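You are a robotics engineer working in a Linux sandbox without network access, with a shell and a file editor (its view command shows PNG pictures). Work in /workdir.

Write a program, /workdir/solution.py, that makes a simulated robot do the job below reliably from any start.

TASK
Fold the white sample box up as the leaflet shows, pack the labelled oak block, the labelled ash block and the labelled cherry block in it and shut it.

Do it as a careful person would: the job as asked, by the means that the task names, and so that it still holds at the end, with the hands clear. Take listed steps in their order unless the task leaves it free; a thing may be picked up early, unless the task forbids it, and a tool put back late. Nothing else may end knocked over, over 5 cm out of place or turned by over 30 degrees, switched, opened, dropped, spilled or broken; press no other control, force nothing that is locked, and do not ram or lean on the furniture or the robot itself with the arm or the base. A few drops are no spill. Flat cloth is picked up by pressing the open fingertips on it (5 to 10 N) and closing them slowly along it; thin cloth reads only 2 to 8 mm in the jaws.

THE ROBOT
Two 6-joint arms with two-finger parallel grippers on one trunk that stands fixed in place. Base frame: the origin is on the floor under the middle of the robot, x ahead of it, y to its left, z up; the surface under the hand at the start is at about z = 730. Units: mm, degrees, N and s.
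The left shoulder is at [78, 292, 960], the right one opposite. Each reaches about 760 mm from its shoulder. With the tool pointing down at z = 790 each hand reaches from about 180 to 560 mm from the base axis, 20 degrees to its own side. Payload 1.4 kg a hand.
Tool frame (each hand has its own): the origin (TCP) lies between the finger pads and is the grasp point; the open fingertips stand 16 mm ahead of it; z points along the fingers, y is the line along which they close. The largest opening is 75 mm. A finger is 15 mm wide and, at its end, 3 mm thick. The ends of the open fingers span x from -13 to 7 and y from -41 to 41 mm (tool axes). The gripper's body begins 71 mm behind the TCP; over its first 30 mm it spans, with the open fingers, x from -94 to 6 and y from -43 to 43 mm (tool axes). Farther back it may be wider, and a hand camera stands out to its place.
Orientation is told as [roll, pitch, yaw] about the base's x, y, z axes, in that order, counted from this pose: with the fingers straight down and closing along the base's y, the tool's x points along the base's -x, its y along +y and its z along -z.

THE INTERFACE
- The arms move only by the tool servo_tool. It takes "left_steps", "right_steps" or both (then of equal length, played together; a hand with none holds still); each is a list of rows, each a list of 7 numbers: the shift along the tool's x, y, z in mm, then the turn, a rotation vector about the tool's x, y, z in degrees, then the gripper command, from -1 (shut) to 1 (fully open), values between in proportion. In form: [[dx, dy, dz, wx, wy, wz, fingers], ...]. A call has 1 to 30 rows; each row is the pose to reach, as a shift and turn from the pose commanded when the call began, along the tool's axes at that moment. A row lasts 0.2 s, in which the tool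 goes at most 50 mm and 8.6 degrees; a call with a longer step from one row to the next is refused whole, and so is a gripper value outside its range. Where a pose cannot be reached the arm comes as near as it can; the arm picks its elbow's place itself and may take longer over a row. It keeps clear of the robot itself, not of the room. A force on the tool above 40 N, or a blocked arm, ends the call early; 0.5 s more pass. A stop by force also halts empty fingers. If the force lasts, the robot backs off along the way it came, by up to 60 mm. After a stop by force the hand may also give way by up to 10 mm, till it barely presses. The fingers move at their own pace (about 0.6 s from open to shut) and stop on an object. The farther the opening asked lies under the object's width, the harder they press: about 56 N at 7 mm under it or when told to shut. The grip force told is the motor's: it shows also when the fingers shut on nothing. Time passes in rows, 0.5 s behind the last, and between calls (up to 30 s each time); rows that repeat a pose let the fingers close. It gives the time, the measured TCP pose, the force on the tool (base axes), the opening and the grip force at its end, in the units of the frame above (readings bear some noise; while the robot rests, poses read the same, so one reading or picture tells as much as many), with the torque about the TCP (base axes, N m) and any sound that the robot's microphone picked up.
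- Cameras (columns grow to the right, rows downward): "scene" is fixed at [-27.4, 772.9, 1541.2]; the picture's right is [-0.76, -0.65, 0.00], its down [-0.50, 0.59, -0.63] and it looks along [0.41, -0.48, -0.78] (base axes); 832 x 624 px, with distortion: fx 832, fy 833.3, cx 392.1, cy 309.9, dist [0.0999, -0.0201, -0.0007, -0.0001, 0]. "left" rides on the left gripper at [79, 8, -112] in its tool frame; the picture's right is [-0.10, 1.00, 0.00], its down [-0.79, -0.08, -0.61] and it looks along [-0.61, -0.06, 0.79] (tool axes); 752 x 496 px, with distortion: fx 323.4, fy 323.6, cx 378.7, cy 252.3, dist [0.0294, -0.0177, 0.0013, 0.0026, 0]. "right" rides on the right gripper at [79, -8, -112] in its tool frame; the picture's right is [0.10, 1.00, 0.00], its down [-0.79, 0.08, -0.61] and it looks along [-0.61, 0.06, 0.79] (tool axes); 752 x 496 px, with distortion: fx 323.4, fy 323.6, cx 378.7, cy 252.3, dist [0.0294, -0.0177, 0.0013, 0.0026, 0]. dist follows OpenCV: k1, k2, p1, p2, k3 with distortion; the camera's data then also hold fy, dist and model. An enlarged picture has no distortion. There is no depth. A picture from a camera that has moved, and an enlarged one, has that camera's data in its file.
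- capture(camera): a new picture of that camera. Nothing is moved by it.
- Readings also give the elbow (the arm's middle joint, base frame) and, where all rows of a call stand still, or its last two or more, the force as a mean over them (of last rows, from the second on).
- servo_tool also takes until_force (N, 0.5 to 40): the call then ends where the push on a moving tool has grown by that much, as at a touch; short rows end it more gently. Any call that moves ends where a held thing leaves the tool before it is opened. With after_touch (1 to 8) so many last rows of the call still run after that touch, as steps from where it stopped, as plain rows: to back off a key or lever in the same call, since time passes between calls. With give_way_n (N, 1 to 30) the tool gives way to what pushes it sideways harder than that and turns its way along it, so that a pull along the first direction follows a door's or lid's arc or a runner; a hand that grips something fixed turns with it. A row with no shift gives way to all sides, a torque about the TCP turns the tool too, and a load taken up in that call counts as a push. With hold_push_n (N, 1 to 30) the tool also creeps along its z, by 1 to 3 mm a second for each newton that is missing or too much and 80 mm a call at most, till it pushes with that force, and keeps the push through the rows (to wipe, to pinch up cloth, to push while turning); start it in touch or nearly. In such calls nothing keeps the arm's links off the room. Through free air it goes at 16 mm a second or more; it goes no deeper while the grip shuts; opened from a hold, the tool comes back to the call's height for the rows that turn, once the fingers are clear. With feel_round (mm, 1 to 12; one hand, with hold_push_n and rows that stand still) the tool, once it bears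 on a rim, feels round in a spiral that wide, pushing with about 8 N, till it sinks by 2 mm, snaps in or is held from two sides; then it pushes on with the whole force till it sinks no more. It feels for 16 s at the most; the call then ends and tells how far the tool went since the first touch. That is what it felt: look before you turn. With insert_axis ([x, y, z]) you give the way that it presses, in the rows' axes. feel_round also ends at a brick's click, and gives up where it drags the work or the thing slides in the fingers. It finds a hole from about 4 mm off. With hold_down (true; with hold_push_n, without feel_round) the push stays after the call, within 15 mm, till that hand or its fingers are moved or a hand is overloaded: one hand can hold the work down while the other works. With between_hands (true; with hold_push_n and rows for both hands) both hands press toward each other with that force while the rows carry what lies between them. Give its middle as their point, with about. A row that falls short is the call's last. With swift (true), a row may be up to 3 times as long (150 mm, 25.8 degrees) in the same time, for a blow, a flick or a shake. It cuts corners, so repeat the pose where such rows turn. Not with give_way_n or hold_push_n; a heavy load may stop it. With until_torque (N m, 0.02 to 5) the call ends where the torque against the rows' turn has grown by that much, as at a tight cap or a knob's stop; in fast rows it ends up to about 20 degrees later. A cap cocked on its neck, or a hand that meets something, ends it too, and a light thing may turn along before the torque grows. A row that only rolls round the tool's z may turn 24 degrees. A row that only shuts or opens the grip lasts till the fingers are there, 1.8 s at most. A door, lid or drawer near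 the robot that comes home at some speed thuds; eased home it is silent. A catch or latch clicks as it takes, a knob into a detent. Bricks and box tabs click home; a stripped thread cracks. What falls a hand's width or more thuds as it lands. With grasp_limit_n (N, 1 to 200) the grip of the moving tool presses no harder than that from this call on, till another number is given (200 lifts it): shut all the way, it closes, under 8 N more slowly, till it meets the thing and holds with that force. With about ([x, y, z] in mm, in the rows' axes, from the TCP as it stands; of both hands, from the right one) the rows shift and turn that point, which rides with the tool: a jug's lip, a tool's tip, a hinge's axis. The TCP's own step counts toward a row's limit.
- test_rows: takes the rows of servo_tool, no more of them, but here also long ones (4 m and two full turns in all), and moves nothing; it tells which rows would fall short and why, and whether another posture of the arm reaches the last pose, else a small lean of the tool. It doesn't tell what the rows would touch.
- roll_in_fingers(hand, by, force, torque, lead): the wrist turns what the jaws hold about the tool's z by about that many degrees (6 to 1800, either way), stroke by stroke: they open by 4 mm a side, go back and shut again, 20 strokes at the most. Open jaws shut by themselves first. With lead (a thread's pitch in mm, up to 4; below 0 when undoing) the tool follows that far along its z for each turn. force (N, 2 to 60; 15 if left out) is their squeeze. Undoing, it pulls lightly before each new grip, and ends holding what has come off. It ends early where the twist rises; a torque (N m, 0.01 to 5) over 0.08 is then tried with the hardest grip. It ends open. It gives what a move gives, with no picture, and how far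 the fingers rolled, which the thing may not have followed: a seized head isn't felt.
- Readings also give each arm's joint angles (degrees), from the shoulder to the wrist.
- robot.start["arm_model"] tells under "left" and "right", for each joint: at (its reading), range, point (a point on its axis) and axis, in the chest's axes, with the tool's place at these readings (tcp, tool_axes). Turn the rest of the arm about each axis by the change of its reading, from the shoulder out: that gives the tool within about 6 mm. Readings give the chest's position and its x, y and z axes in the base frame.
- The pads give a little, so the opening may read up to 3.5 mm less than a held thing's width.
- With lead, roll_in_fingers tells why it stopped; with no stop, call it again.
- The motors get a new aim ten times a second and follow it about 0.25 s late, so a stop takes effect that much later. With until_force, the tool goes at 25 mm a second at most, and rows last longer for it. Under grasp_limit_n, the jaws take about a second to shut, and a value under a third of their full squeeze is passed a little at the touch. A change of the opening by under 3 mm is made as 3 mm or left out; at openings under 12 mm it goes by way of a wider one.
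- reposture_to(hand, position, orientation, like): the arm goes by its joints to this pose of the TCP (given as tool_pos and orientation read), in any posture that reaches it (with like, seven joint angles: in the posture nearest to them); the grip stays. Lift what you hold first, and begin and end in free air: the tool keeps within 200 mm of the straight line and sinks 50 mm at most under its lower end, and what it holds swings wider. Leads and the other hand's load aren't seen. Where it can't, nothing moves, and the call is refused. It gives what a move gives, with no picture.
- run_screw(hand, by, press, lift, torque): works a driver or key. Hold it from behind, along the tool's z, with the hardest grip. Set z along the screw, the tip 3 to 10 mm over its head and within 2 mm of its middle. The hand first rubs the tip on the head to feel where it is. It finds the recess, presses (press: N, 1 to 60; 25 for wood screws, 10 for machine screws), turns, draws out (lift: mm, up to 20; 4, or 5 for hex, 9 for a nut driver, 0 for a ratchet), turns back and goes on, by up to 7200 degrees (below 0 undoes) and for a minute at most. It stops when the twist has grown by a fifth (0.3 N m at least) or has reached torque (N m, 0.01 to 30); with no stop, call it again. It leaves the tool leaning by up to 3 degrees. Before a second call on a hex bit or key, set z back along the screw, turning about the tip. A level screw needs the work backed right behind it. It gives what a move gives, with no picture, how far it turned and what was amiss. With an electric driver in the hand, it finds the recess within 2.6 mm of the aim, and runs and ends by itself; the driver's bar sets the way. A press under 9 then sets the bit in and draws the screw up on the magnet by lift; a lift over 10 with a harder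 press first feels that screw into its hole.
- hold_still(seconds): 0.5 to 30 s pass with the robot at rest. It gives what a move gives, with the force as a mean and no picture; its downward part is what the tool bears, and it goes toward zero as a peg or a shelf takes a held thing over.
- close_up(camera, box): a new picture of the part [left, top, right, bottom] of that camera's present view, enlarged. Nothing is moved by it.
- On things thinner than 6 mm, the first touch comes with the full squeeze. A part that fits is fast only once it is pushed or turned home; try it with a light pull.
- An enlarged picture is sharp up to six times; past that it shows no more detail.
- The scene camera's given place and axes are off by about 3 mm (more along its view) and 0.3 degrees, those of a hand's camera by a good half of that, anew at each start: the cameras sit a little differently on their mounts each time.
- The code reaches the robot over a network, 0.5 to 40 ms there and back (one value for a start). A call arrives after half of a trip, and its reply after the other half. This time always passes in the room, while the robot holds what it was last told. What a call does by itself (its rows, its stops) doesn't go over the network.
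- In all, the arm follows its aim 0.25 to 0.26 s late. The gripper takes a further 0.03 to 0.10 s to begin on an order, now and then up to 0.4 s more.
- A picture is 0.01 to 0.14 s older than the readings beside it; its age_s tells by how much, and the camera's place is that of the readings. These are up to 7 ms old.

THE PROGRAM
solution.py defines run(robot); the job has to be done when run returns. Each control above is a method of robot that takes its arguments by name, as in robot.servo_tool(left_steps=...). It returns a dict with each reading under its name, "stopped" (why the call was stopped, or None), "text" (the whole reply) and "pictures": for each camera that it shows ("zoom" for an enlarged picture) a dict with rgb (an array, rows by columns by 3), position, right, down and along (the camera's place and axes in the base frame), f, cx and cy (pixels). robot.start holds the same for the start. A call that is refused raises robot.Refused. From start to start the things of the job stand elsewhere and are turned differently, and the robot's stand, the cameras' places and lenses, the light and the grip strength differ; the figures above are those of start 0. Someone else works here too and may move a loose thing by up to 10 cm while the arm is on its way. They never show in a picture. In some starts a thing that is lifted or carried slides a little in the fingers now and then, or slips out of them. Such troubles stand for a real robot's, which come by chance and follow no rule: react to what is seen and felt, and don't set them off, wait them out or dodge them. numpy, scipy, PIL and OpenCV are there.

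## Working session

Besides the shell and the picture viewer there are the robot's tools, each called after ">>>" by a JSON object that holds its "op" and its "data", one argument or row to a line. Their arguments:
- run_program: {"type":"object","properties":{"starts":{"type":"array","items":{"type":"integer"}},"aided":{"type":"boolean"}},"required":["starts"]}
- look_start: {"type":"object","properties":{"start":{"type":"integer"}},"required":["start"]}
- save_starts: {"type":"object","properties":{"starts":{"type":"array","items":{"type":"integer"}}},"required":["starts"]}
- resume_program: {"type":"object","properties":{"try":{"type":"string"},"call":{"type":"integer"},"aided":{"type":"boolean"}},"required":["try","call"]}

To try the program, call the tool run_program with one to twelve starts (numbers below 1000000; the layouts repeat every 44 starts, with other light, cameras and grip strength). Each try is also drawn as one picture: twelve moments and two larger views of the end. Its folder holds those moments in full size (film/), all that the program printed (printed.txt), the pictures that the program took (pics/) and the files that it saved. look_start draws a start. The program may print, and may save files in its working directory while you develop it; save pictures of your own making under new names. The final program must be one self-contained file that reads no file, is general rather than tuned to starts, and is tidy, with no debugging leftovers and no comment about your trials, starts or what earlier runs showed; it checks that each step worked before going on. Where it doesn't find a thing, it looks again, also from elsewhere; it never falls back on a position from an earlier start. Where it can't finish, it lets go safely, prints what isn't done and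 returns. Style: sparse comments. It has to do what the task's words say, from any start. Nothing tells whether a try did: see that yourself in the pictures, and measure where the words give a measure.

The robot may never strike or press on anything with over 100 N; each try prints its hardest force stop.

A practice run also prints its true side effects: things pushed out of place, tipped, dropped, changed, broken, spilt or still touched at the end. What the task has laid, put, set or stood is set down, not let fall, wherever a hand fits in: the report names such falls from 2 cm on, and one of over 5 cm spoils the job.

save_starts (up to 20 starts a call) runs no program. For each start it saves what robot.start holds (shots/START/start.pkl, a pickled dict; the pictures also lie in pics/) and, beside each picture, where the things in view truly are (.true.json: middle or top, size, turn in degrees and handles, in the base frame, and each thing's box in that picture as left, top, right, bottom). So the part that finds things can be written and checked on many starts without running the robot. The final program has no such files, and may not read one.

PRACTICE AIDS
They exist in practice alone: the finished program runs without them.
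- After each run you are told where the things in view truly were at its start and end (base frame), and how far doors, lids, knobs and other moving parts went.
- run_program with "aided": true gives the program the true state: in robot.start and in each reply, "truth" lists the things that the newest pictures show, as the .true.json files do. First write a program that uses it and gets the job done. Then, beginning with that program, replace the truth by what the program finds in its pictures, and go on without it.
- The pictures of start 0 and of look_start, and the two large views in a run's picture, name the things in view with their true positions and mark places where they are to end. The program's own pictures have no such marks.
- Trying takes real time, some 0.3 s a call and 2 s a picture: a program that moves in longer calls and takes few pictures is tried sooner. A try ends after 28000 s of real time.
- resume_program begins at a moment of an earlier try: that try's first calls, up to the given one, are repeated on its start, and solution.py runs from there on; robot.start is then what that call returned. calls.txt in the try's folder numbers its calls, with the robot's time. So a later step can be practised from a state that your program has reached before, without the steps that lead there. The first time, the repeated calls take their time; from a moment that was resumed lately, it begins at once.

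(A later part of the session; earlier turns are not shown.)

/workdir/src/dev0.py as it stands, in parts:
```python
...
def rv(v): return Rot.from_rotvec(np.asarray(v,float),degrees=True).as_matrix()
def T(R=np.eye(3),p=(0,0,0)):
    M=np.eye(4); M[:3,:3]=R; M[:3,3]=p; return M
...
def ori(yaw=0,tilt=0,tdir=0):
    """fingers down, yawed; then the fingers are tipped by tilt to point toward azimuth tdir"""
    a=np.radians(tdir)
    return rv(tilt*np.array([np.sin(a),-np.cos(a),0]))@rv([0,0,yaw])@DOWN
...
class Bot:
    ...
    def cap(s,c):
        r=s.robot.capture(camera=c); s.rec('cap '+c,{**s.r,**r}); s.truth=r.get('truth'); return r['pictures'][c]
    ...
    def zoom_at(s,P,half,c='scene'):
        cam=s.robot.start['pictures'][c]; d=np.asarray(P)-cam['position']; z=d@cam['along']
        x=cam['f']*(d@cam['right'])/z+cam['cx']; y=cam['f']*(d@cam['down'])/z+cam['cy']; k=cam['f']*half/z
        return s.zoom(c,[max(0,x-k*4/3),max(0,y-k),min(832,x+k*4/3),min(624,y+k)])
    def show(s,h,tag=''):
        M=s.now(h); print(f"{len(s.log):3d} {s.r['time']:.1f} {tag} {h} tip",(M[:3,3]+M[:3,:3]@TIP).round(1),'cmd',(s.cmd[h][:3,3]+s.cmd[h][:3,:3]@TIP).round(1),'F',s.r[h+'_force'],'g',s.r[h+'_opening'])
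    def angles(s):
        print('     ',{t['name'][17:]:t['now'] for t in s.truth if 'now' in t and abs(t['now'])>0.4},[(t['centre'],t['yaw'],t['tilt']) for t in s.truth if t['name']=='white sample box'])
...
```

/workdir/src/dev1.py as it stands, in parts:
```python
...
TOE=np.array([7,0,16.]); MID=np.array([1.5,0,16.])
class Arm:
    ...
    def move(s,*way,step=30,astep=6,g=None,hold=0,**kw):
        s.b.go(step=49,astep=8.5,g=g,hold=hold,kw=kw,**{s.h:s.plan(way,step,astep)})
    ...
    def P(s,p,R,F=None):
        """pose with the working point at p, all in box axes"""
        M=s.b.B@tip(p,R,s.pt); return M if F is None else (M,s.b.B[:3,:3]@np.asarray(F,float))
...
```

View /workdir/view/a.jpg

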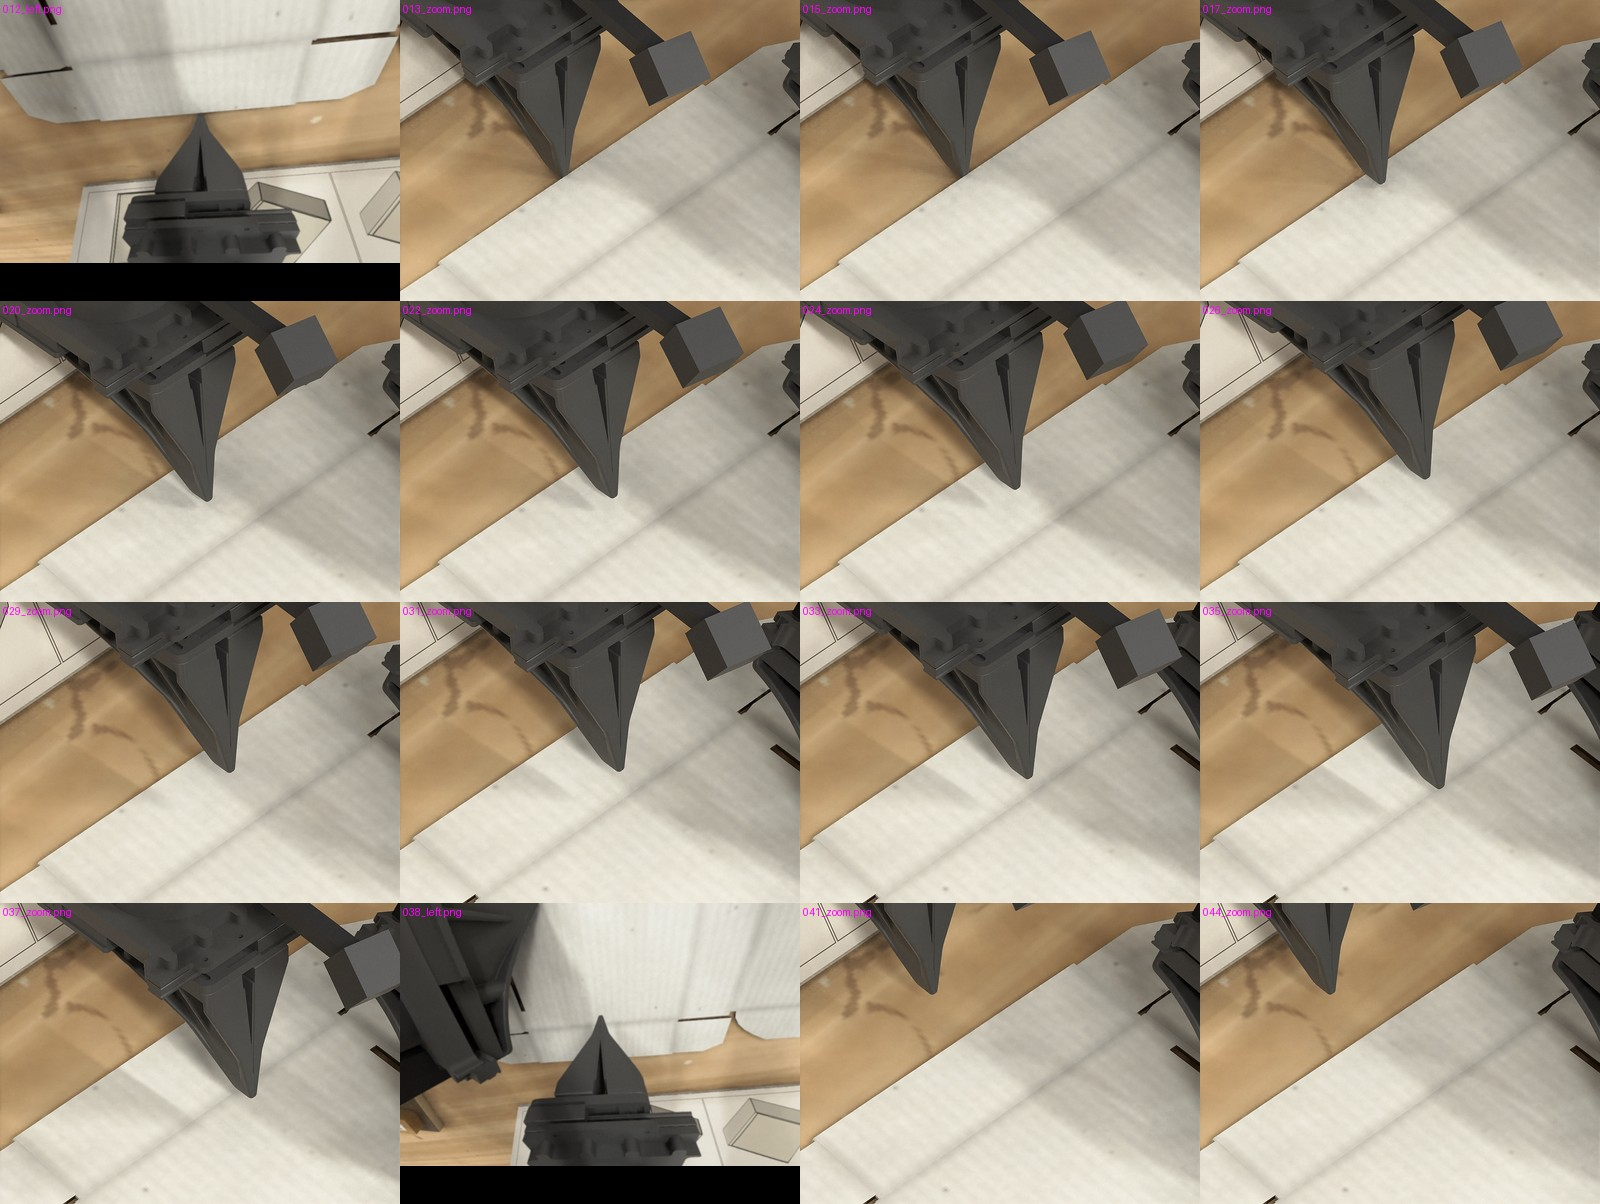

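```bash
cd /workdir; ls; ls src exp tools runs; cat src/dev0.py src/dev1.py src/model.py
```

```text
exp
pics
runs
shots
solution.py
src
start0
tools
view
exp:
e1.py
e2.py
e3.py

runs:
004_start0
005_start0
006_start0
007_start0
008_start0
009_start0
010_start0

src:
dev0.py
dev1.py
model.py

tools:
cal1.py
cal2.py
id1.py
last.sh
mont.py
rect.py
summ.py
import pickle, time
import numpy as np, cv2
from scipy.spatial.transform import Rotation as Rot, Slerp
DOWN=np.diag([-1.,1,-1])
def rv(v): return Rot.from_rotvec(np.asarray(v,float),degrees=True).as_matrix()
def T(R=np.eye(3),p=(0,0,0)):
    M=np.eye(4); M[:3,:3]=R; M[:3,3]=p; return M
def inv(M): return T(M[:3,:3].T,-M[:3,:3].T@M[:3,3])
def pose(r,h):
    return T(Rot.from_euler('xyz',r[h+'_orientation'],degrees=True).as_matrix()@DOWN,r[h+'_tool_pos'])
def ori(yaw=0,tilt=0,tdir=0):
    """fingers down, yawed; then the fingers are tipped by tilt to point toward azimuth tdir"""
    a=np.radians(tdir)
    return rv(tilt*np.array([np.sin(a),-np.cos(a),0]))@rv([0,0,yaw])@DOWN
TIP=np.array([0,0,16.])
def tip(p,R,off=TIP): return T(R,np.asarray(p,float)-R@off)
class Bot:
    def __init__(s,robot):
        s.robot=robot; s.r=robot.start; s.log=[]
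        s.cmd={h:pose(s.r,h) for h in ('left','right')}
        s.g={h:s.r[h+'_opening'] for h in s.cmd}
        try:
            st=pickle.load(open('/workdir/state.pkl','rb'))
        except Exception: st=None
    def now(s,h): return pose(s.r,h)
    def rec(s,kind,r):
        d={k:v for k,v in r.items() if k not in('pictures','text')}
        d['kind']=kind; d['cmd']={h:s.cmd[h].copy() for h in s.cmd}; d['n']=len(s.log)+1
        s.log.append(d); return r
    def save(s): pickle.dump(s.log,open('log.pkl','wb'))
    def dense(s,A,pts,step,astep):
        out=[]
        for B in pts:
            w=Rot.from_matrix(A[:3,:3].T@B[:3,:3]).as_rotvec(degrees=True)
            n=max(1,int(np.ceil(max(np.linalg.norm(B[:3,3]-A[:3,3])/step,np.linalg.norm(w)/astep))))
            out+=[T(A[:3,:3]@rv(w*i/n),A[:3,3]+(B[:3,3]-A[:3,3])*i/n) for i in range(1,n+1)]
            A=B
        return out
    def go(s,step=35,astep=8,g=None,hold=0,kw={},**hands):
        P={h:s.dense(s.cmd[h],v if isinstance(v,list) else [v],step,astep) for h,v in hands.items()}
        n=max(len(v) for v in P.values())+hold
        for h in P:
            P[h]+=[P[h][-1]]*(n-len(P[h]))
            if g is not None: s.g[h]=g
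        for i in range(0,n,30):
            rows={}
            for h in P:
                I=inv(s.cmd[h]); rows[h+'_steps']=[]
                for B in P[h][i:i+30]:
                    D=I@B
                    rows[h+'_steps'].append([*map(float,D[:3,3]),*map(float,Rot.from_matrix(D[:3,:3]).as_rotvec(degrees=True)),float(s.g[h]/37.5-1)])
                s.cmd[h]=B
            s.r=s.rec('servo',s.robot.servo_tool(**rows,**kw))
            extra=[k for k in s.r if not k.startswith(('left_','right_','chest','time','text','pictures','stopped','truth','stops','left joints','right joints'))]
            if s.r['stopped'] or extra: print('  !!',s.r['stopped'],{k:s.r[k] for k in extra})
            if s.r['stopped']:
                for h in P: s.cmd[h]=s.now(h)
                break
        return s.r
    def grip(s,h,g,**kw): return s.go(g=g,kw=kw,**{h:s.cmd[h]})
    def cap(s,c):
        r=s.robot.capture(camera=c); s.rec('cap '+c,{**s.r,**r}); s.truth=r.get('truth'); return r['pictures'][c]
    def zoom(s,c,box):
        r=s.robot.close_up(camera=c,box=[int(round(b)) for b in box]); s.rec('zoom '+c,{**s.r,**r}); s.truth=r.get('truth'); return r['pictures']['zoom']
    def zoom_at(s,P,half,c='scene'):
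        cam=s.robot.start['pictures'][c]; d=np.asarray(P)-cam['position']; z=d@cam['along']
        x=cam['f']*(d@cam['right'])/z+cam['cx']; y=cam['f']*(d@cam['down'])/z+cam['cy']; k=cam['f']*half/z
        return s.zoom(c,[max(0,x-k*4/3),max(0,y-k),min(832,x+k*4/3),min(624,y+k)])
    def show(s,h,tag=''):
        M=s.now(h); print(f"{len(s.log):3d} {s.r['time']:.1f} {tag} {h} tip",(M[:3,3]+M[:3,:3]@TIP).round(1),'cmd',(s.cmd[h][:3,3]+s.cmd[h][:3,:3]@TIP).round(1),'F',s.r[h+'_force'],'g',s.r[h+'_opening'])
    def angles(s):
        print('     ',{t['name'][17:]:t['now'] for t in s.truth if 'now' in t and abs(t['now'])>0.4},[(t['centre'],t['yaw'],t['tilt']) for t in s.truth if t['name']=='white sample box'])
def run(robot):
    b=Bot(robot)
    try: main(b)
    finally: b.save()
IDX=[0,1,3,4,5,6]
class Kin:
    def __init__(s,m):
        s.a=np.array(m['axis'])[IDX]; s.a/=np.linalg.norm(s.a,axis=1)[:,None]; s.p=np.array(m['point'])[IDX]+[0,0,960]; s.at=np.array(m['at'])[IDX]
        U,_,V=np.linalg.svd(np.array(m['tool_axes']).T); s.M=T(U@V,np.array(m['tcp'])+[0,0,960]); s.lim=np.array(m['range'])[IDX]
    def fk(s,q,jac=False):
        M=np.eye(4);A=[];P=[]
        for a,p,R in zip(s.a,s.p,rv(s.a*(q-s.at)[:,None])):
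            A.append(M[:3,:3]@a);P.append(M[:3,:3]@p+M[:3,3]);M=M@T(R,p-R@p)
        M=M@s.M
        if not jac: return M
        A=np.array(A); return M,np.r_[np.cross(A,M[:3,3]-np.array(P)).T*np.pi/180,A.T]
    def ik(s,G,q):
        for _ in range(30):
            M,J=s.fk(q,True); e=np.r_[G[:3,3]-M[:3,3],Rot.from_matrix(G[:3,:3]@M[:3,:3].T).as_rotvec(degrees=True)]
            if np.abs(e).max()<0.01: break
            d=np.linalg.solve(J.T@J+1e-4*np.eye(6),J.T@e); q=q+d*min(1,15/np.abs(d).max())
        return q
np.set_printoptions(suppress=True,linewidth=170,precision=1)
KP=np.radians([80,80,80,10,10,10.]); BAND=np.array([.27,.85,.4,.6,.55,.38])
OFF={'left':np.array([0.36,-0.28,0.77,-1.22,0.29,0.64]),'right':np.array([-1.17,1.29,-0.38,1.31,-1.01,2.7])}
TOE=np.array([7,0,16.]); MID=np.array([1.5,0,16.])
class Arm:
    def __init__(s,b,h):
        s.b=b; s.h=h; s.K=Kin(b.robot.start['arm_model'][h]); s.off=OFF[h]; s.qt=s.q(); s.F=np.zeros(3); s.dir=np.zeros(6); s.goal=s.true(); s.pt=MID
    def q(s): return np.array(s.b.r[s.h+'_joint angles'])[IDX]
    def true(s): return s.K.fk(s.q()+s.off)
    def at(s,pt=None): M=s.true(); return M[:3,3]+M[:3,:3]@(s.pt if pt is None else pt)
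    def jac(s,q):
        M,J=s.K.fk(q,True); return J[:3]*180/np.pi/1000+np.cross(J[3:].T,M[:3,:3]@s.pt/1000).T
    def push(s):
        q=s.q(); d=s.K.ik(s.b.cmd[s.h],q)-q; W=1/(KP*BAND)
        return np.linalg.lstsq(s.jac(q).T*W[:,None],d/BAND,rcond=None)[0]
    def plan(s,way,step,astep):
        out=[]
        for w in way:
            G,F=w if isinstance(w,tuple) else (w,np.zeros(3)); F=np.asarray(F,float)
            P=s.b.dense(s.goal@T(p=s.pt),[G@T(p=s.pt)],step,astep); n=max(len(P),int(np.ceil(np.linalg.norm(F-s.F)/2.5)))
            if n>len(P): P=[P[min(len(P)-1,i*len(P)//n)] for i in range(n)]
            for i,M in enumerate(P):
                q=s.K.ik(M@T(p=-s.pt),s.qt+s.off)-s.off
                s.dir=np.clip(s.dir+(q-s.qt)/0.05,-1,1); s.qt=q
                f=s.F+(F-s.F)*(i+1)/n
                out.append(s.K.fk(q+BAND*s.dir+s.jac(q).T@f/KP))
            s.goal=G; s.F=F
        return out
    def move(s,*way,step=30,astep=6,g=None,hold=0,**kw):
        s.b.go(step=49,astep=8.5,g=g,hold=hold,kw=kw,**{s.h:s.plan(way,step,astep)})
    def show(s,tag=''):
        I=inv(s.b.B); p=I[:3,:3]@s.at()+I[:3,3]; gl=(I@s.goal@np.r_[s.pt,1])[:3]
        print(f"{len(s.b.log):3d} {tag} {s.h[0]} at",p,'err',p-gl,'push',I[:3,:3]@s.push(),'felt',-I[:3,:3]@s.b.r[s.h+'_force'],'g',s.b.r[s.h+'_opening'])
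    def P(s,p,R,F=None):
        """pose with the working point at p, all in box axes"""
        M=s.b.B@tip(p,R,s.pt); return M if F is None else (M,s.b.B[:3,:3]@np.asarray(F,float))
def peek(b,p=(0,0,20),half=110):
    b.zoom_at((b.B@np.r_[p,1])[:3],half)
    if b.truth: b.angles()

# ---------------------------------------------------------------- the blank
# Box axes: u across the box, v from its front toward the lid, w up from the table.

CARD = 3.0


def mirrored(points):
    return points + [(-u, v) for u, v in points[::-1]]


def make_panels():
    """name: (parent, point on the crease, crease axis, outline, outline edges that are creases)"""
    panels = {
        'base': (None, None, None, mirrored([(96.5, -86.5), (96.5, 86.5)]), range(4)),
        'front': ('base', (0, -86.5), (-1, 0), mirrored([(97.5, -134.7), (97.5, -86.5)]), (1, 3)),
        'top': ('front', (0, -134.7), (-1, 0), mirrored([(93.2, -141.4), (93.2, -134.7)]), (1, 3)),
        'inner': ('top', (0, -141.4), (-1, 0),
                  mirrored([(35.0, -186.0), (37.0, -189.2), (68.2, -189.2), (70.2, -186.0), (90.3, -186.0),
                            (93.0, -141.4)]), (5,)),
        'back': ('base', (0, 86.5), (1, 0), mirrored([(96.2, 86.5), (96.2, 134.7)]), (1, 3)),
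        'lid': ('back', (0, 134.7), (1, 0), mirrored([(92.2, 134.7), (92.2, 297.2)]), range(4)),
        'tuck': ('lid', (0, 297.2), (1, 0), mirrored([(86.7, 297.2), (75.3, 336.3)]), (3,)),
    }
    for tag, s in (('+', 1), ('-', -1)):
        def half(points):
            return [(s * u, v) for u, v in points]
        panels['side' + tag] = ('base', (s * 96.5, 0), (0, -s),
                                half([(96.5, -83.2), (143.5, -83.2), (143.5, 83.2), (96.5, 83.2)]), (0, 2, 3))
        panels['front ear' + tag] = ('side' + tag, (0, -83.2), (-1, 0),
                                     half([(99.6, -83.2), (99.6, -142.2), (131.8, -142.2), (141.8, -122.0),
                                           (141.8, -83.2)]), (4,))
        panels['back ear' + tag] = ('side' + tag, (0, 83.2), (1, 0),
                                    half([(99.6, 83.2), (99.6, 138.3), (132.0, 138.3), (141.8, 118.3),
                                          (141.8, 83.2)]), (4,))
        panels['wing' + tag] = ('lid', (s * 92.2, 0), (0, -s),
                                half([(92.2, 140.7), (99.5, 142.0), (107.0, 147.3), (115.3, 156.5),
                                      (123.5, 169.3), (131.7, 185.3), (131.7, 274.5), (92.2, 290.2)]), (7,))
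    return panels


PANELS = make_panels()
CREASES = [name for name in PANELS if name != 'base']
SLOTS = [[(s * 34.4, -77.2), (s * 70.8, -77.2), (s * 70.8, -81.7), (s * 34.4, -81.7)] for s in (1, -1)]


def panel_frames(angles):
    """For each panel, the motion that takes its place in the flat blank to its folded place."""
    frames = {'base': np.eye(4)}
    for name in CREASES:
        parent, point, axis = PANELS[name][:3]
        p = np.array([*point, CARD / 2])
        R = rv(np.array([*axis, 0.0]) * angles.get(name, 0.0))
        frames[name] = frames[parent] @ T(R, p - R @ p)
    return frames


def edge_samples(spacing=5.0):
    """Points on the cut edges of the flat blank, their outward normals and their panels."""
    points, normals, owners = [], [], []
    outlines = [(name, p[3], p[4], 1) for name, p in PANELS.items()] + [('base', s, (1, 3), -1) for s in SLOTS]
    for name, outline, creases, sense in outlines:
        a = np.array(outline, float)
        b = np.roll(a, -1, 0)
        sense *= np.sign(np.sum(a[:, 0] * b[:, 1] - a[:, 1] * b[:, 0]))
        for i, (p, q) in enumerate(zip(a, b)):
            length = np.linalg.norm(q - p)
            if i in creases or length < 6:
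                continue
            n = max(1, int(length / spacing))
            for t in (np.arange(n) + 1) / (n + 1):
                points.append(p + t * (q - p))
                normals.append(sense * np.array([q[1] - p[1], p[0] - q[0]]) / length)
                owners.append(name)
    return np.array(points), np.array(normals), np.array(owners)


EDGE_POINTS, EDGE_NORMALS, EDGE_OWNERS = edge_samples()
```

```bash
cd /workdir; cat exp/e3.py; cat tools/rect.py tools/last.sh tools/cal1.py tools/cal2.py tools/summ.py
```

```text
def main(b):
    b.B=T(rv([0,0,-6.5]),[336.2,246,730]); L=Arm(b,'left'); R=Arm(b,'right')
    L.pt=TOE; Rl=ori(0); Rr=ori(0,32,80)
    L.move(L.P((135,0,100),Rl),g=0)
    R.move(R.P((-20,-120,150),Rr),R.P((-20,-30,30),Rr),g=0); R.show()
    R.move(R.P((-20,-30,4),Rr),step=8); R.show()
    R.move(R.P((-20,-30,0),Rr,(0,0,-14))); R.show()
    L.move(L.P((153,0,20),Rl)); L.show()
    L.move(L.P((153,0,0),Rl),L.P((153,0,0),Rl,(0,0,-5)),step=6); L.show(); b.cap('left')
    L.move(L.P((143.5,0,0),Rl,(-2,0,-5)),step=3); L.show()
    L.move(L.P((143.5,0,0),Rl,(-4,0,-4))); L.show(); b.cap('left'); peek(b,(130,0,20),70)
    for th in (2,5,10,20,30,45,60):
        a=np.radians(th); e=np.array([np.cos(a),0,np.sin(a)]); t=np.array([-np.sin(a),0,np.cos(a)])
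        L.move(L.P(np.array([96.5,0,0])+47*e-1.5*t*[1,0,0],Rl,-4*e*(1-th/100)+1.5*t),step=3); L.show(th); peek(b,(130,0,20),70)
    for u in (105,98,90,82):
        L.move(L.P((u,0,33),Rl,(-1.5,0,0)),step=4); L.show(); peek(b,(110,0,20),70)
    b.cap('left')
    L.move(L.P((150,0,35),Rl),step=10); L.show(); peek(b,(110,0,20),70)
    b.robot.hold_still(seconds=15); peek(b,(110,0,20),70); R.show()
import json,numpy as np,cv2,sys
def load(p):
    c=json.load(open(p+'.json')); c['rgb']=cv2.imread(p+'.png')[:,:,::-1]; return c
def proj(c,P):
    d=P-np.array(c['position'])
    x=d@np.array(c['right']);y=d@np.array(c['down']);z=d@np.array(c['along'])
    x=x/z;y=y/z
    if 'dist' in c:
        k1,k2,p1,p2,k3=c['dist'];r2=x*x+y*y;g=1+k1*r2+k2*r2*r2
        x,y=x*g+2*p1*x*y+p2*(r2+2*x*x),y*g+p1*(r2+2*y*y)+2*p2*x*y
    return np.stack([c['f']*x+c['cx'],c.get('fy',c['f'])*y+c['cy']],-1)
def rect(c,cx,cy,yaw,u0,u1,v0,v1,s,z=733):
    U,V=np.meshgrid(np.arange(u0,u1,1/s),np.arange(v1,v0,-1/s))
    a=np.radians(yaw)
    P=np.stack([cx+U*np.cos(a)-V*np.sin(a),cy+U*np.sin(a)+V*np.cos(a),np.full(U.shape,z)],-1)
    m=proj(c,P).astype(np.float32)
    return cv2.remap(np.ascontiguousarray(c['rgb']),m[...,0],m[...,1],cv2.INTER_CUBIC)
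def pics(d):
    import glob
    return [f[:-4] for f in sorted(glob.glob(d+'/pics/*.png'),key=lambda f:int(f.split('/')[-1].split('_')[0])) if not f.split('/')[-1].startswith('000')]
def piclog(d):
    import pickle
    L=pickle.load(open(d+'/log.pkl','rb')); C=[r for r in L if r['kind'].startswith(('cap','zoom'))]
    for r,f in zip(C,pics(d)[-len(C):]): r['file']=f
    return L
#!/bin/bash
# last.sh cols width [sed selection] : montage of the newest run's pictures
d=${RUN:-$(ls -d runs/* | tail -1)}; rm -f view/a.jpg
python3 tools/mont.py view/a.jpg $1 $2 $(ls $d/pics/*.png | grep -v /000_ | sort -V | sed -n "${3:-p}")
import sys,pickle; sys.path.insert(0,'tools')
from rect import *
from scipy.optimize import least_squares
from scipy.ndimage import map_coordinates
exec(open('src/dev0.py').read()); exec(open('src/model.py').read())
def camT(c):
    R=np.array([c['right'],c['down'],c['along']]).T; U,_,V=np.linalg.svd(R); return T(U@V,c['position'])
def pj(c,C,P):
    return proj({**c,'position':C[:3,3],'right':C[:3,0],'down':C[:3,1],'along':C[:3,2]},P)
def fit(c,B,tcp,x0=np.zeros(6),ranges=(36,24,14,8,5,3,3)):
    C0=camT(c); rgb=c['rgb'].astype(np.float32); blue=cv2.GaussianBlur(rgb[...,2],(0,0),0.7); red=cv2.GaussianBlur(rgb[...,0],(0,0),0.7)
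    P=np.c_[EDGE_POINTS,np.full(len(EDGE_POINTS),3.)]@B[:3,:3].T+B[:3,3]; N=np.c_[EDGE_NORMALS,0*EDGE_POINTS[:,0]]@B[:3,:3].T
    Tg=np.cross(N,[0,0,1.])
    def Cx(x): R=rv(x[3:]); return T(R,tcp-R@tcp+x[:3])@C0
    x=x0.copy()
    for rg in ranges:
        C=Cx(x); p=pj(c,C,P); t=pj(c,C,P+Tg)-p; t/=np.linalg.norm(t,axis=1)[:,None]; n=np.c_[t[:,1],-t[:,0]]; n*=np.sign(((pj(c,C,P+N)-p)*n).sum(1))[:,None]
        dz=(P-C[:3,3])@C[:3,2]
        ok=(p[:,0]>4)&(p[:,0]<747)&(p[:,1]>4)&(p[:,1]<491)&(dz>30)&(np.linalg.norm(P-C[:3,3],axis=1)<dz*1.8)
        s=np.arange(-rg-3,rg+3.01,0.5); Q=p[:,None]+s[None,:,None]*n[:,None]
        b=map_coordinates(blue,[Q[...,1],Q[...,0]],order=1,mode='nearest'); r=map_coordinates(red,[Q[...,1],Q[...,0]],order=1,mode='nearest')
        G=(b[:,4:-8]-b[:,8:-4]); lev=b[:,:-12]+10; S=G/lev*((r[:,12:]-b[:,12:])/(r[:,12:]+10)>0.2)*((r[:,:-12]-b[:,:-12])/(r[:,:-12]+10)<0.25); ss=s[6:-6]
        k=np.argmax(S*np.exp(-0.5*(ss/rg)**2),1); i=np.arange(len(k)); ok&=(S[i,k]>0.1)&(k>0)&(k<len(ss)-1)
        k=np.clip(k,1,len(ss)-2); a,m,e=G[i,k-1],G[i,k],G[i,k+1]; d=ss[k]+0.5*np.clip(0.5*(a-e)/(a-2*m+e-1e-6),-1,1)
        tgt=p+d[:,None]*n
        f=lambda x:np.r_[((pj(c,Cx(x),P[ok])-tgt[ok])*n[ok]).sum(1),x[:3]/6*rg/8,x[3:]/4*rg/8]
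        o=least_squares(f,x,loss='cauchy',f_scale=max(0.5,rg/5)); x=o.x
    r=o.fun[:-6]; inl=np.abs(r)<1.2
    return x,Cx(x),inl.sum(),ok.sum(),r[inl].std(),np.linalg.inv(o.jac.T@o.jac),(pj(c,Cx(x),P),tgt[ok][inl],P[ok][inl],n[ok][inl])
if __name__=='__main__':
    d=sys.argv[1]; L=piclog(d); B=T(rv([0,0,float(sys.argv[4])]),[float(sys.argv[2]),float(sys.argv[3]),730]); out=[]
    for r in L:
        if r['kind'] in('cap left','cap right'):
            h=r['kind'][4:]; c=load(r['file']); M=pose(r,h)
            best=None
            for x0 in [np.zeros(6)]+[np.r_[0,0,0,v] for v in np.r_[np.eye(3),-np.eye(3)]*4]:
                o=fit(c,B,M[:3,3],x0)
                if best is None or o[2]>best[2]: best=o
            x,C,ni,no,sd,cov,v=best
            print(r['n'],h,x.round(1),'tool rot',(M[:3,:3].T@x[3:]).round(1),ni,no,round(sd,2),(np.sqrt(np.diag(cov))*0.5).round(1)[:3],np.round(r[h+'_joint angles']).astype(int)[[0,1,3,4,5,6]])
            out.append((h,r,x,cov,ni,v,{k:c[k] for k in c if k!='rgb'}))
            im=c['rgb'][:,:,::-1].copy()
            for p in v[0]: 
                if np.abs(p).max()<2000: cv2.circle(im,tuple(np.round(p).astype(int)),1,(0,0,255),-1)
            cv2.imwrite(f"view/f{r['n']:03d}.png",im)
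    pickle.dump(out,open(d+'/cal.pkl','wb'))
import sys,pickle; sys.path.insert(0,'tools')
from scipy.optimize import least_squares
exec(open('src/dev0.py').read())
np.set_printoptions(suppress=True,linewidth=170)
st=pickle.load(open('shots/0/start.pkl','rb')); out=pickle.load(open(sys.argv[1]+'/cal.pkl','rb'))
IDX=[0,1,3,4,5,6]
def chain(h,q):
    m=st['arm_model'][h]; M=T(p=(0,0,960)); A=[];P=[];F=[]
    for k,i in enumerate(IDX):
        a=np.array(m['axis'][i]);a/=np.linalg.norm(a);p=np.array(m['point'][i]);A.append(M[:3,:3]@a);P.append(M[:3,:3]@p+M[:3,3]);R=rv(a*(q[k]-m['at'][i]));M=M@T(R,p-R@p)
    return M@T(np.array(m['tool_axes']).T,m['tcp']),np.array(A),np.array(P)
def grav(h,q):
    M,A,P=chain(h,q); tau=np.zeros(6)
    coms=[(1,1.47,(P[1]+P[2])/2),(2,0.98,(P[2]+P[3])/2),(3,0.47,P[4]),(4,0.4,P[5]-M[:3,2]*-0+M[:3,2]*-25),(5,0.5,M[:3,3]+M[:3,:3]@[-40,0,-90])]
    for k,m,c in coms:
        for j in range(k+1): tau[j]+=A[j]@np.cross((c-P[j])/1000,[0,0,-9.81*m])
    return tau
for h in ('left','right'):
    D=[o for o in out if o[0]==h]
    if not D: continue
    for name,use in (('off+cam',[0,1]),('+grav',[0,1,2]),('+sign',[0,1,2,3]),('+fric',[0,1,2,4]),('+all',[0,1,2,3,4])):
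        def res(p,raw=False):
            p=p.reshape(5,6)*np.isin(np.arange(5),use)[:,None]; R=[]
            for _,r,x,cov,ni,v,c in D:
                q=np.array(r[h+'_joint angles'])[IDX]; M0,A,P=chain(h,q); g=grav(h,q)
                tau=np.array([A[j]@(np.cross((M0[:3,3]-P[j])/1000,r[h+'_force'])+np.array(r[h+'_ft_torque'])) for j in range(6)])
                M1=chain(h,q+p[0]+p[2]*g+p[3]*np.tanh(g/0.1)+p[4]*np.tanh(tau/[.5,.5,.5,.1,.1,.1]))[0]@T(rv(p[1,3:]),p[1,:3])
                e=np.r_[M1[:3,3]-M0[:3,3],Rot.from_matrix(M1[:3,:3]@M0[:3,:3].T).as_rotvec(degrees=True)]-x
                R.append(e if raw else e/[.5,.5,.5,.15,.15,.15])
            return np.array(R) if raw else np.r_[np.ravel(R),p[0]/3,p[1]/[2,2,2,.4,.4,.4],p[2]/.5,p[3]/.5,p[4]/.3]
        o=least_squares(res,np.zeros(30)); e=res(o.x,True)
        print(h,name,'rms',np.sqrt((e**2).mean(0)).round(2),'max',np.abs(e).max(0).round(1)); print(o.x.reshape(5,6)[use].round(2))
    print('grav range',np.min([grav(h,np.array(o[1][h+'_joint angles'])[IDX]) for o in D],0).round(1),np.max([grav(h,np.array(o[1][h+'_joint angles'])[IDX]) for o in D],0).round(1))
    # stiffness: torque against command offset
    X=[];Y=[]
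    for _,r,*_ in D:
        q=np.array(r[h+'_joint angles'])[IDX]; M0,A,P=chain(h,q); J=np.array([np.r_[np.cross(A[j],M0[:3,3]-P[j])/1000,A[j]] for j in range(6)]).T
        C=r['cmd'][h]; M=pose(r,h); dq=np.linalg.solve(J,np.r_[(C[:3,3]-M[:3,3])/1000,Rot.from_matrix(C[:3,:3]@M[:3,:3].T).as_rotvec()])
        X.append(np.degrees(dq)); Y.append(J.T@np.r_[r[h+'_force'],r[h+'_ft_torque']])
    print(np.c_[np.array(X),np.array(Y)].round(2))
import json,pickle,numpy as np
names=set()
for s in range(44):
    T={}
    for c in ['scene','left','right']:
        for t in json.load(open(f'shots/{s}/pics/000_{c}.true.json'))['things']:
            T.setdefault(t['name'],t)
    names|=set(T)
    d=pickle.load(open(f'shots/{s}/start.pkl','rb'))
    b=T['white sample box']
    o=T.get('order board',{'centre':None,'yaw':None})
    print(s,'box',b['centre'],b['size'][:2],b['yaw'],'| brd',o['centre'],o['yaw'],'| sc',d['pictures']['scene']['position'].round(), [(k[9:12],[int(x) for x in v['centre'][:2]]) for k,v in T.items() if 'block' in k], d['chest position'])
print(names)
```

View /workdir/start0/pics/000_scene.png

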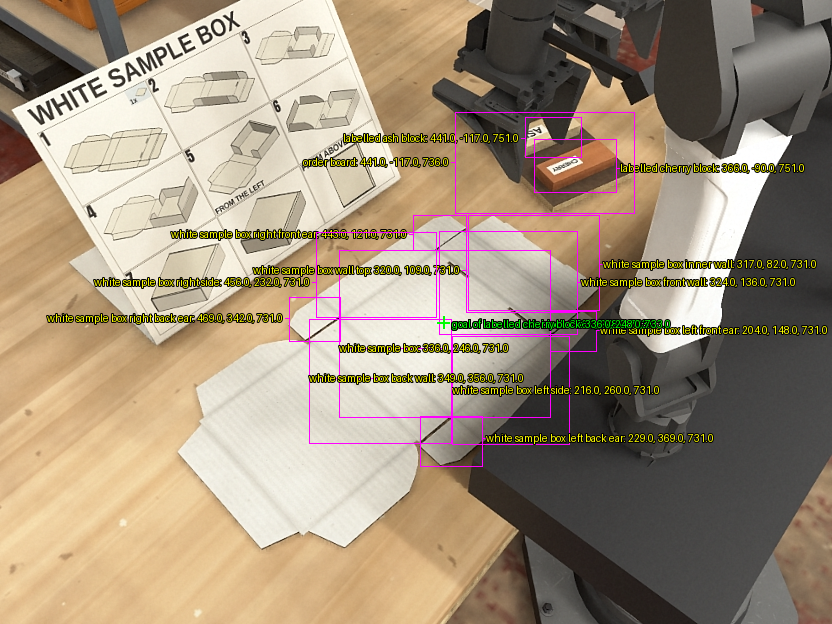

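```bash
cd /workdir; cat > exp/e4.py <<'EOF'
def ang(b,name,p,half=70):
    b.zoom_at((b.B@np.r_[p,1])[:3],half)
    a=[t['now'] for t in b.truth if t['name'].endswith(name) and 'now' in t]; b.angles(); return a[0] if a else np.nan
def main(b):
    b.B=T(rv([0,0,-6.5]),[336.2,246,730]); L=Arm(b,'left'); R=Arm(b,'right')
    # one-handed pinch on wing+
    d=27.;Lw=39.5; w=71
    Ry=lambda t: rv([0,-t,0])@ori(90)
    sy=-np.sign((ori(90)@[0,1,0])[0])
    def setw(w): L.pt=np.array([1.5,sy*(w/2+1),16.])
    setw(w); pin=np.array([92.2-d-1,225,3.])
    L.move(L.P(pin+[0,0,60],Ry(-2)),g=w); L.move(L.P(pin+[0,0,8],Ry(-2)),step=10); L.show()
    L.move(L.P(pin,Ry(-2)),L.P(pin,Ry(-2),(0,0,-14)),step=4); L.show(); b.cap('left')
    L.move(L.P(pin,Ry(-2),(0,0,-14)),g=0,hold=5,grasp_limit_n=8); setw(b.r['left_opening']); L.show(); print(b.r['left_grasp_force']); b.cap('left'); ang(b,'right lid wing',(110,225,10))
    for th in (8,20,35,50,65):
        a=np.radians(th); x,z=d+Lw*np.cos(a),Lw*np.sin(a); setw(np.hypot(x,z))
        L.move(L.P(pin,Ry(np.degrees(np.arctan2(z,x))-2),(0,0,-14)),astep=3); L.show(th); ang(b,'right lid wing',(110,225,10))
    b.cap('left')
    w=min(75,b.r['left_opening']+20); setw(w)
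    L.move(L.P(pin,L.b.B[:3,:3].T@L.goal[:3,:3],(0,0,-6)),g=w); ang(b,'right lid wing',(110,225,10))
    L.move(L.P(pin+[0,0,90],L.b.B[:3,:3].T@L.goal[:3,:3])); ang(b,'right lid wing',(110,225,10))
    # two hands on side+
    L.pt=TOE; Rl=ori(0); Rr=ori(0,32,80)
    L.move(L.P((135,0,100),Rl),g=0,grasp_limit_n=200)
    R.move(R.P((-20,-120,150),Rr),R.P((-20,-30,30),Rr),g=0)
    R.move(R.P((-20,-30,4),Rr),step=8)
    R.move(R.P((-20,-30,0),Rr,(0,0,-14))); R.show()
    for F in (7,11):
        L.move(L.P((153,0,20),Rl))
        L.move(L.P((153,0,0),Rl),L.P((153,0,0),Rl,(0,0,-4)),step=6)
        L.move(L.P((143.5,0,0),Rl,(-2,0,-4)),step=3)
        L.move(L.P((143.5,0,0),Rl,(-F,0,-2))); L.show()
        for th in (3,8,16):
            a=np.radians(th); e=np.array([np.cos(a),0,np.sin(a)]); t=np.array([-np.sin(a),0,np.cos(a)])
            L.move(L.P(np.array([96.5,0,0])+47*e,Rl,-F*e+1.5*t),step=2); L.show(th); got=ang(b,'right side',(130,0,20))
        if got>8: break
        L.move(L.P((153,0,30),Rl))
    for th in (30,45,60):
        a=np.radians(th); e=np.array([np.cos(a),0,np.sin(a)]); t=np.array([-np.sin(a),0,np.cos(a)])
        L.move(L.P(np.array([96.5,0,0])+47*e,Rl,-F*e*(1-th/70)+2*t),step=3); L.show(th); ang(b,'right side',(130,0,20))
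    L.move(L.P((150,0,40),Rl),step=10); ang(b,'right side',(130,0,20))
    for u in (98,82,65):
        L.move(L.P((150,0,25),Rl),L.P((125,0,28),Rl),L.P((u,0,33),Rl,(-3,0,0)),step=6); L.show(); ang(b,'right side',(110,0,20))
        L.move(L.P((150,0,35),Rl),step=10); ang(b,'right side',(110,0,20))
    b.robot.hold_still(seconds=20); ang(b,'right side',(110,0,20))
EOF
cat src/dev0.py src/dev1.py exp/e4.py > solution.py
```

```text
(no output)
```

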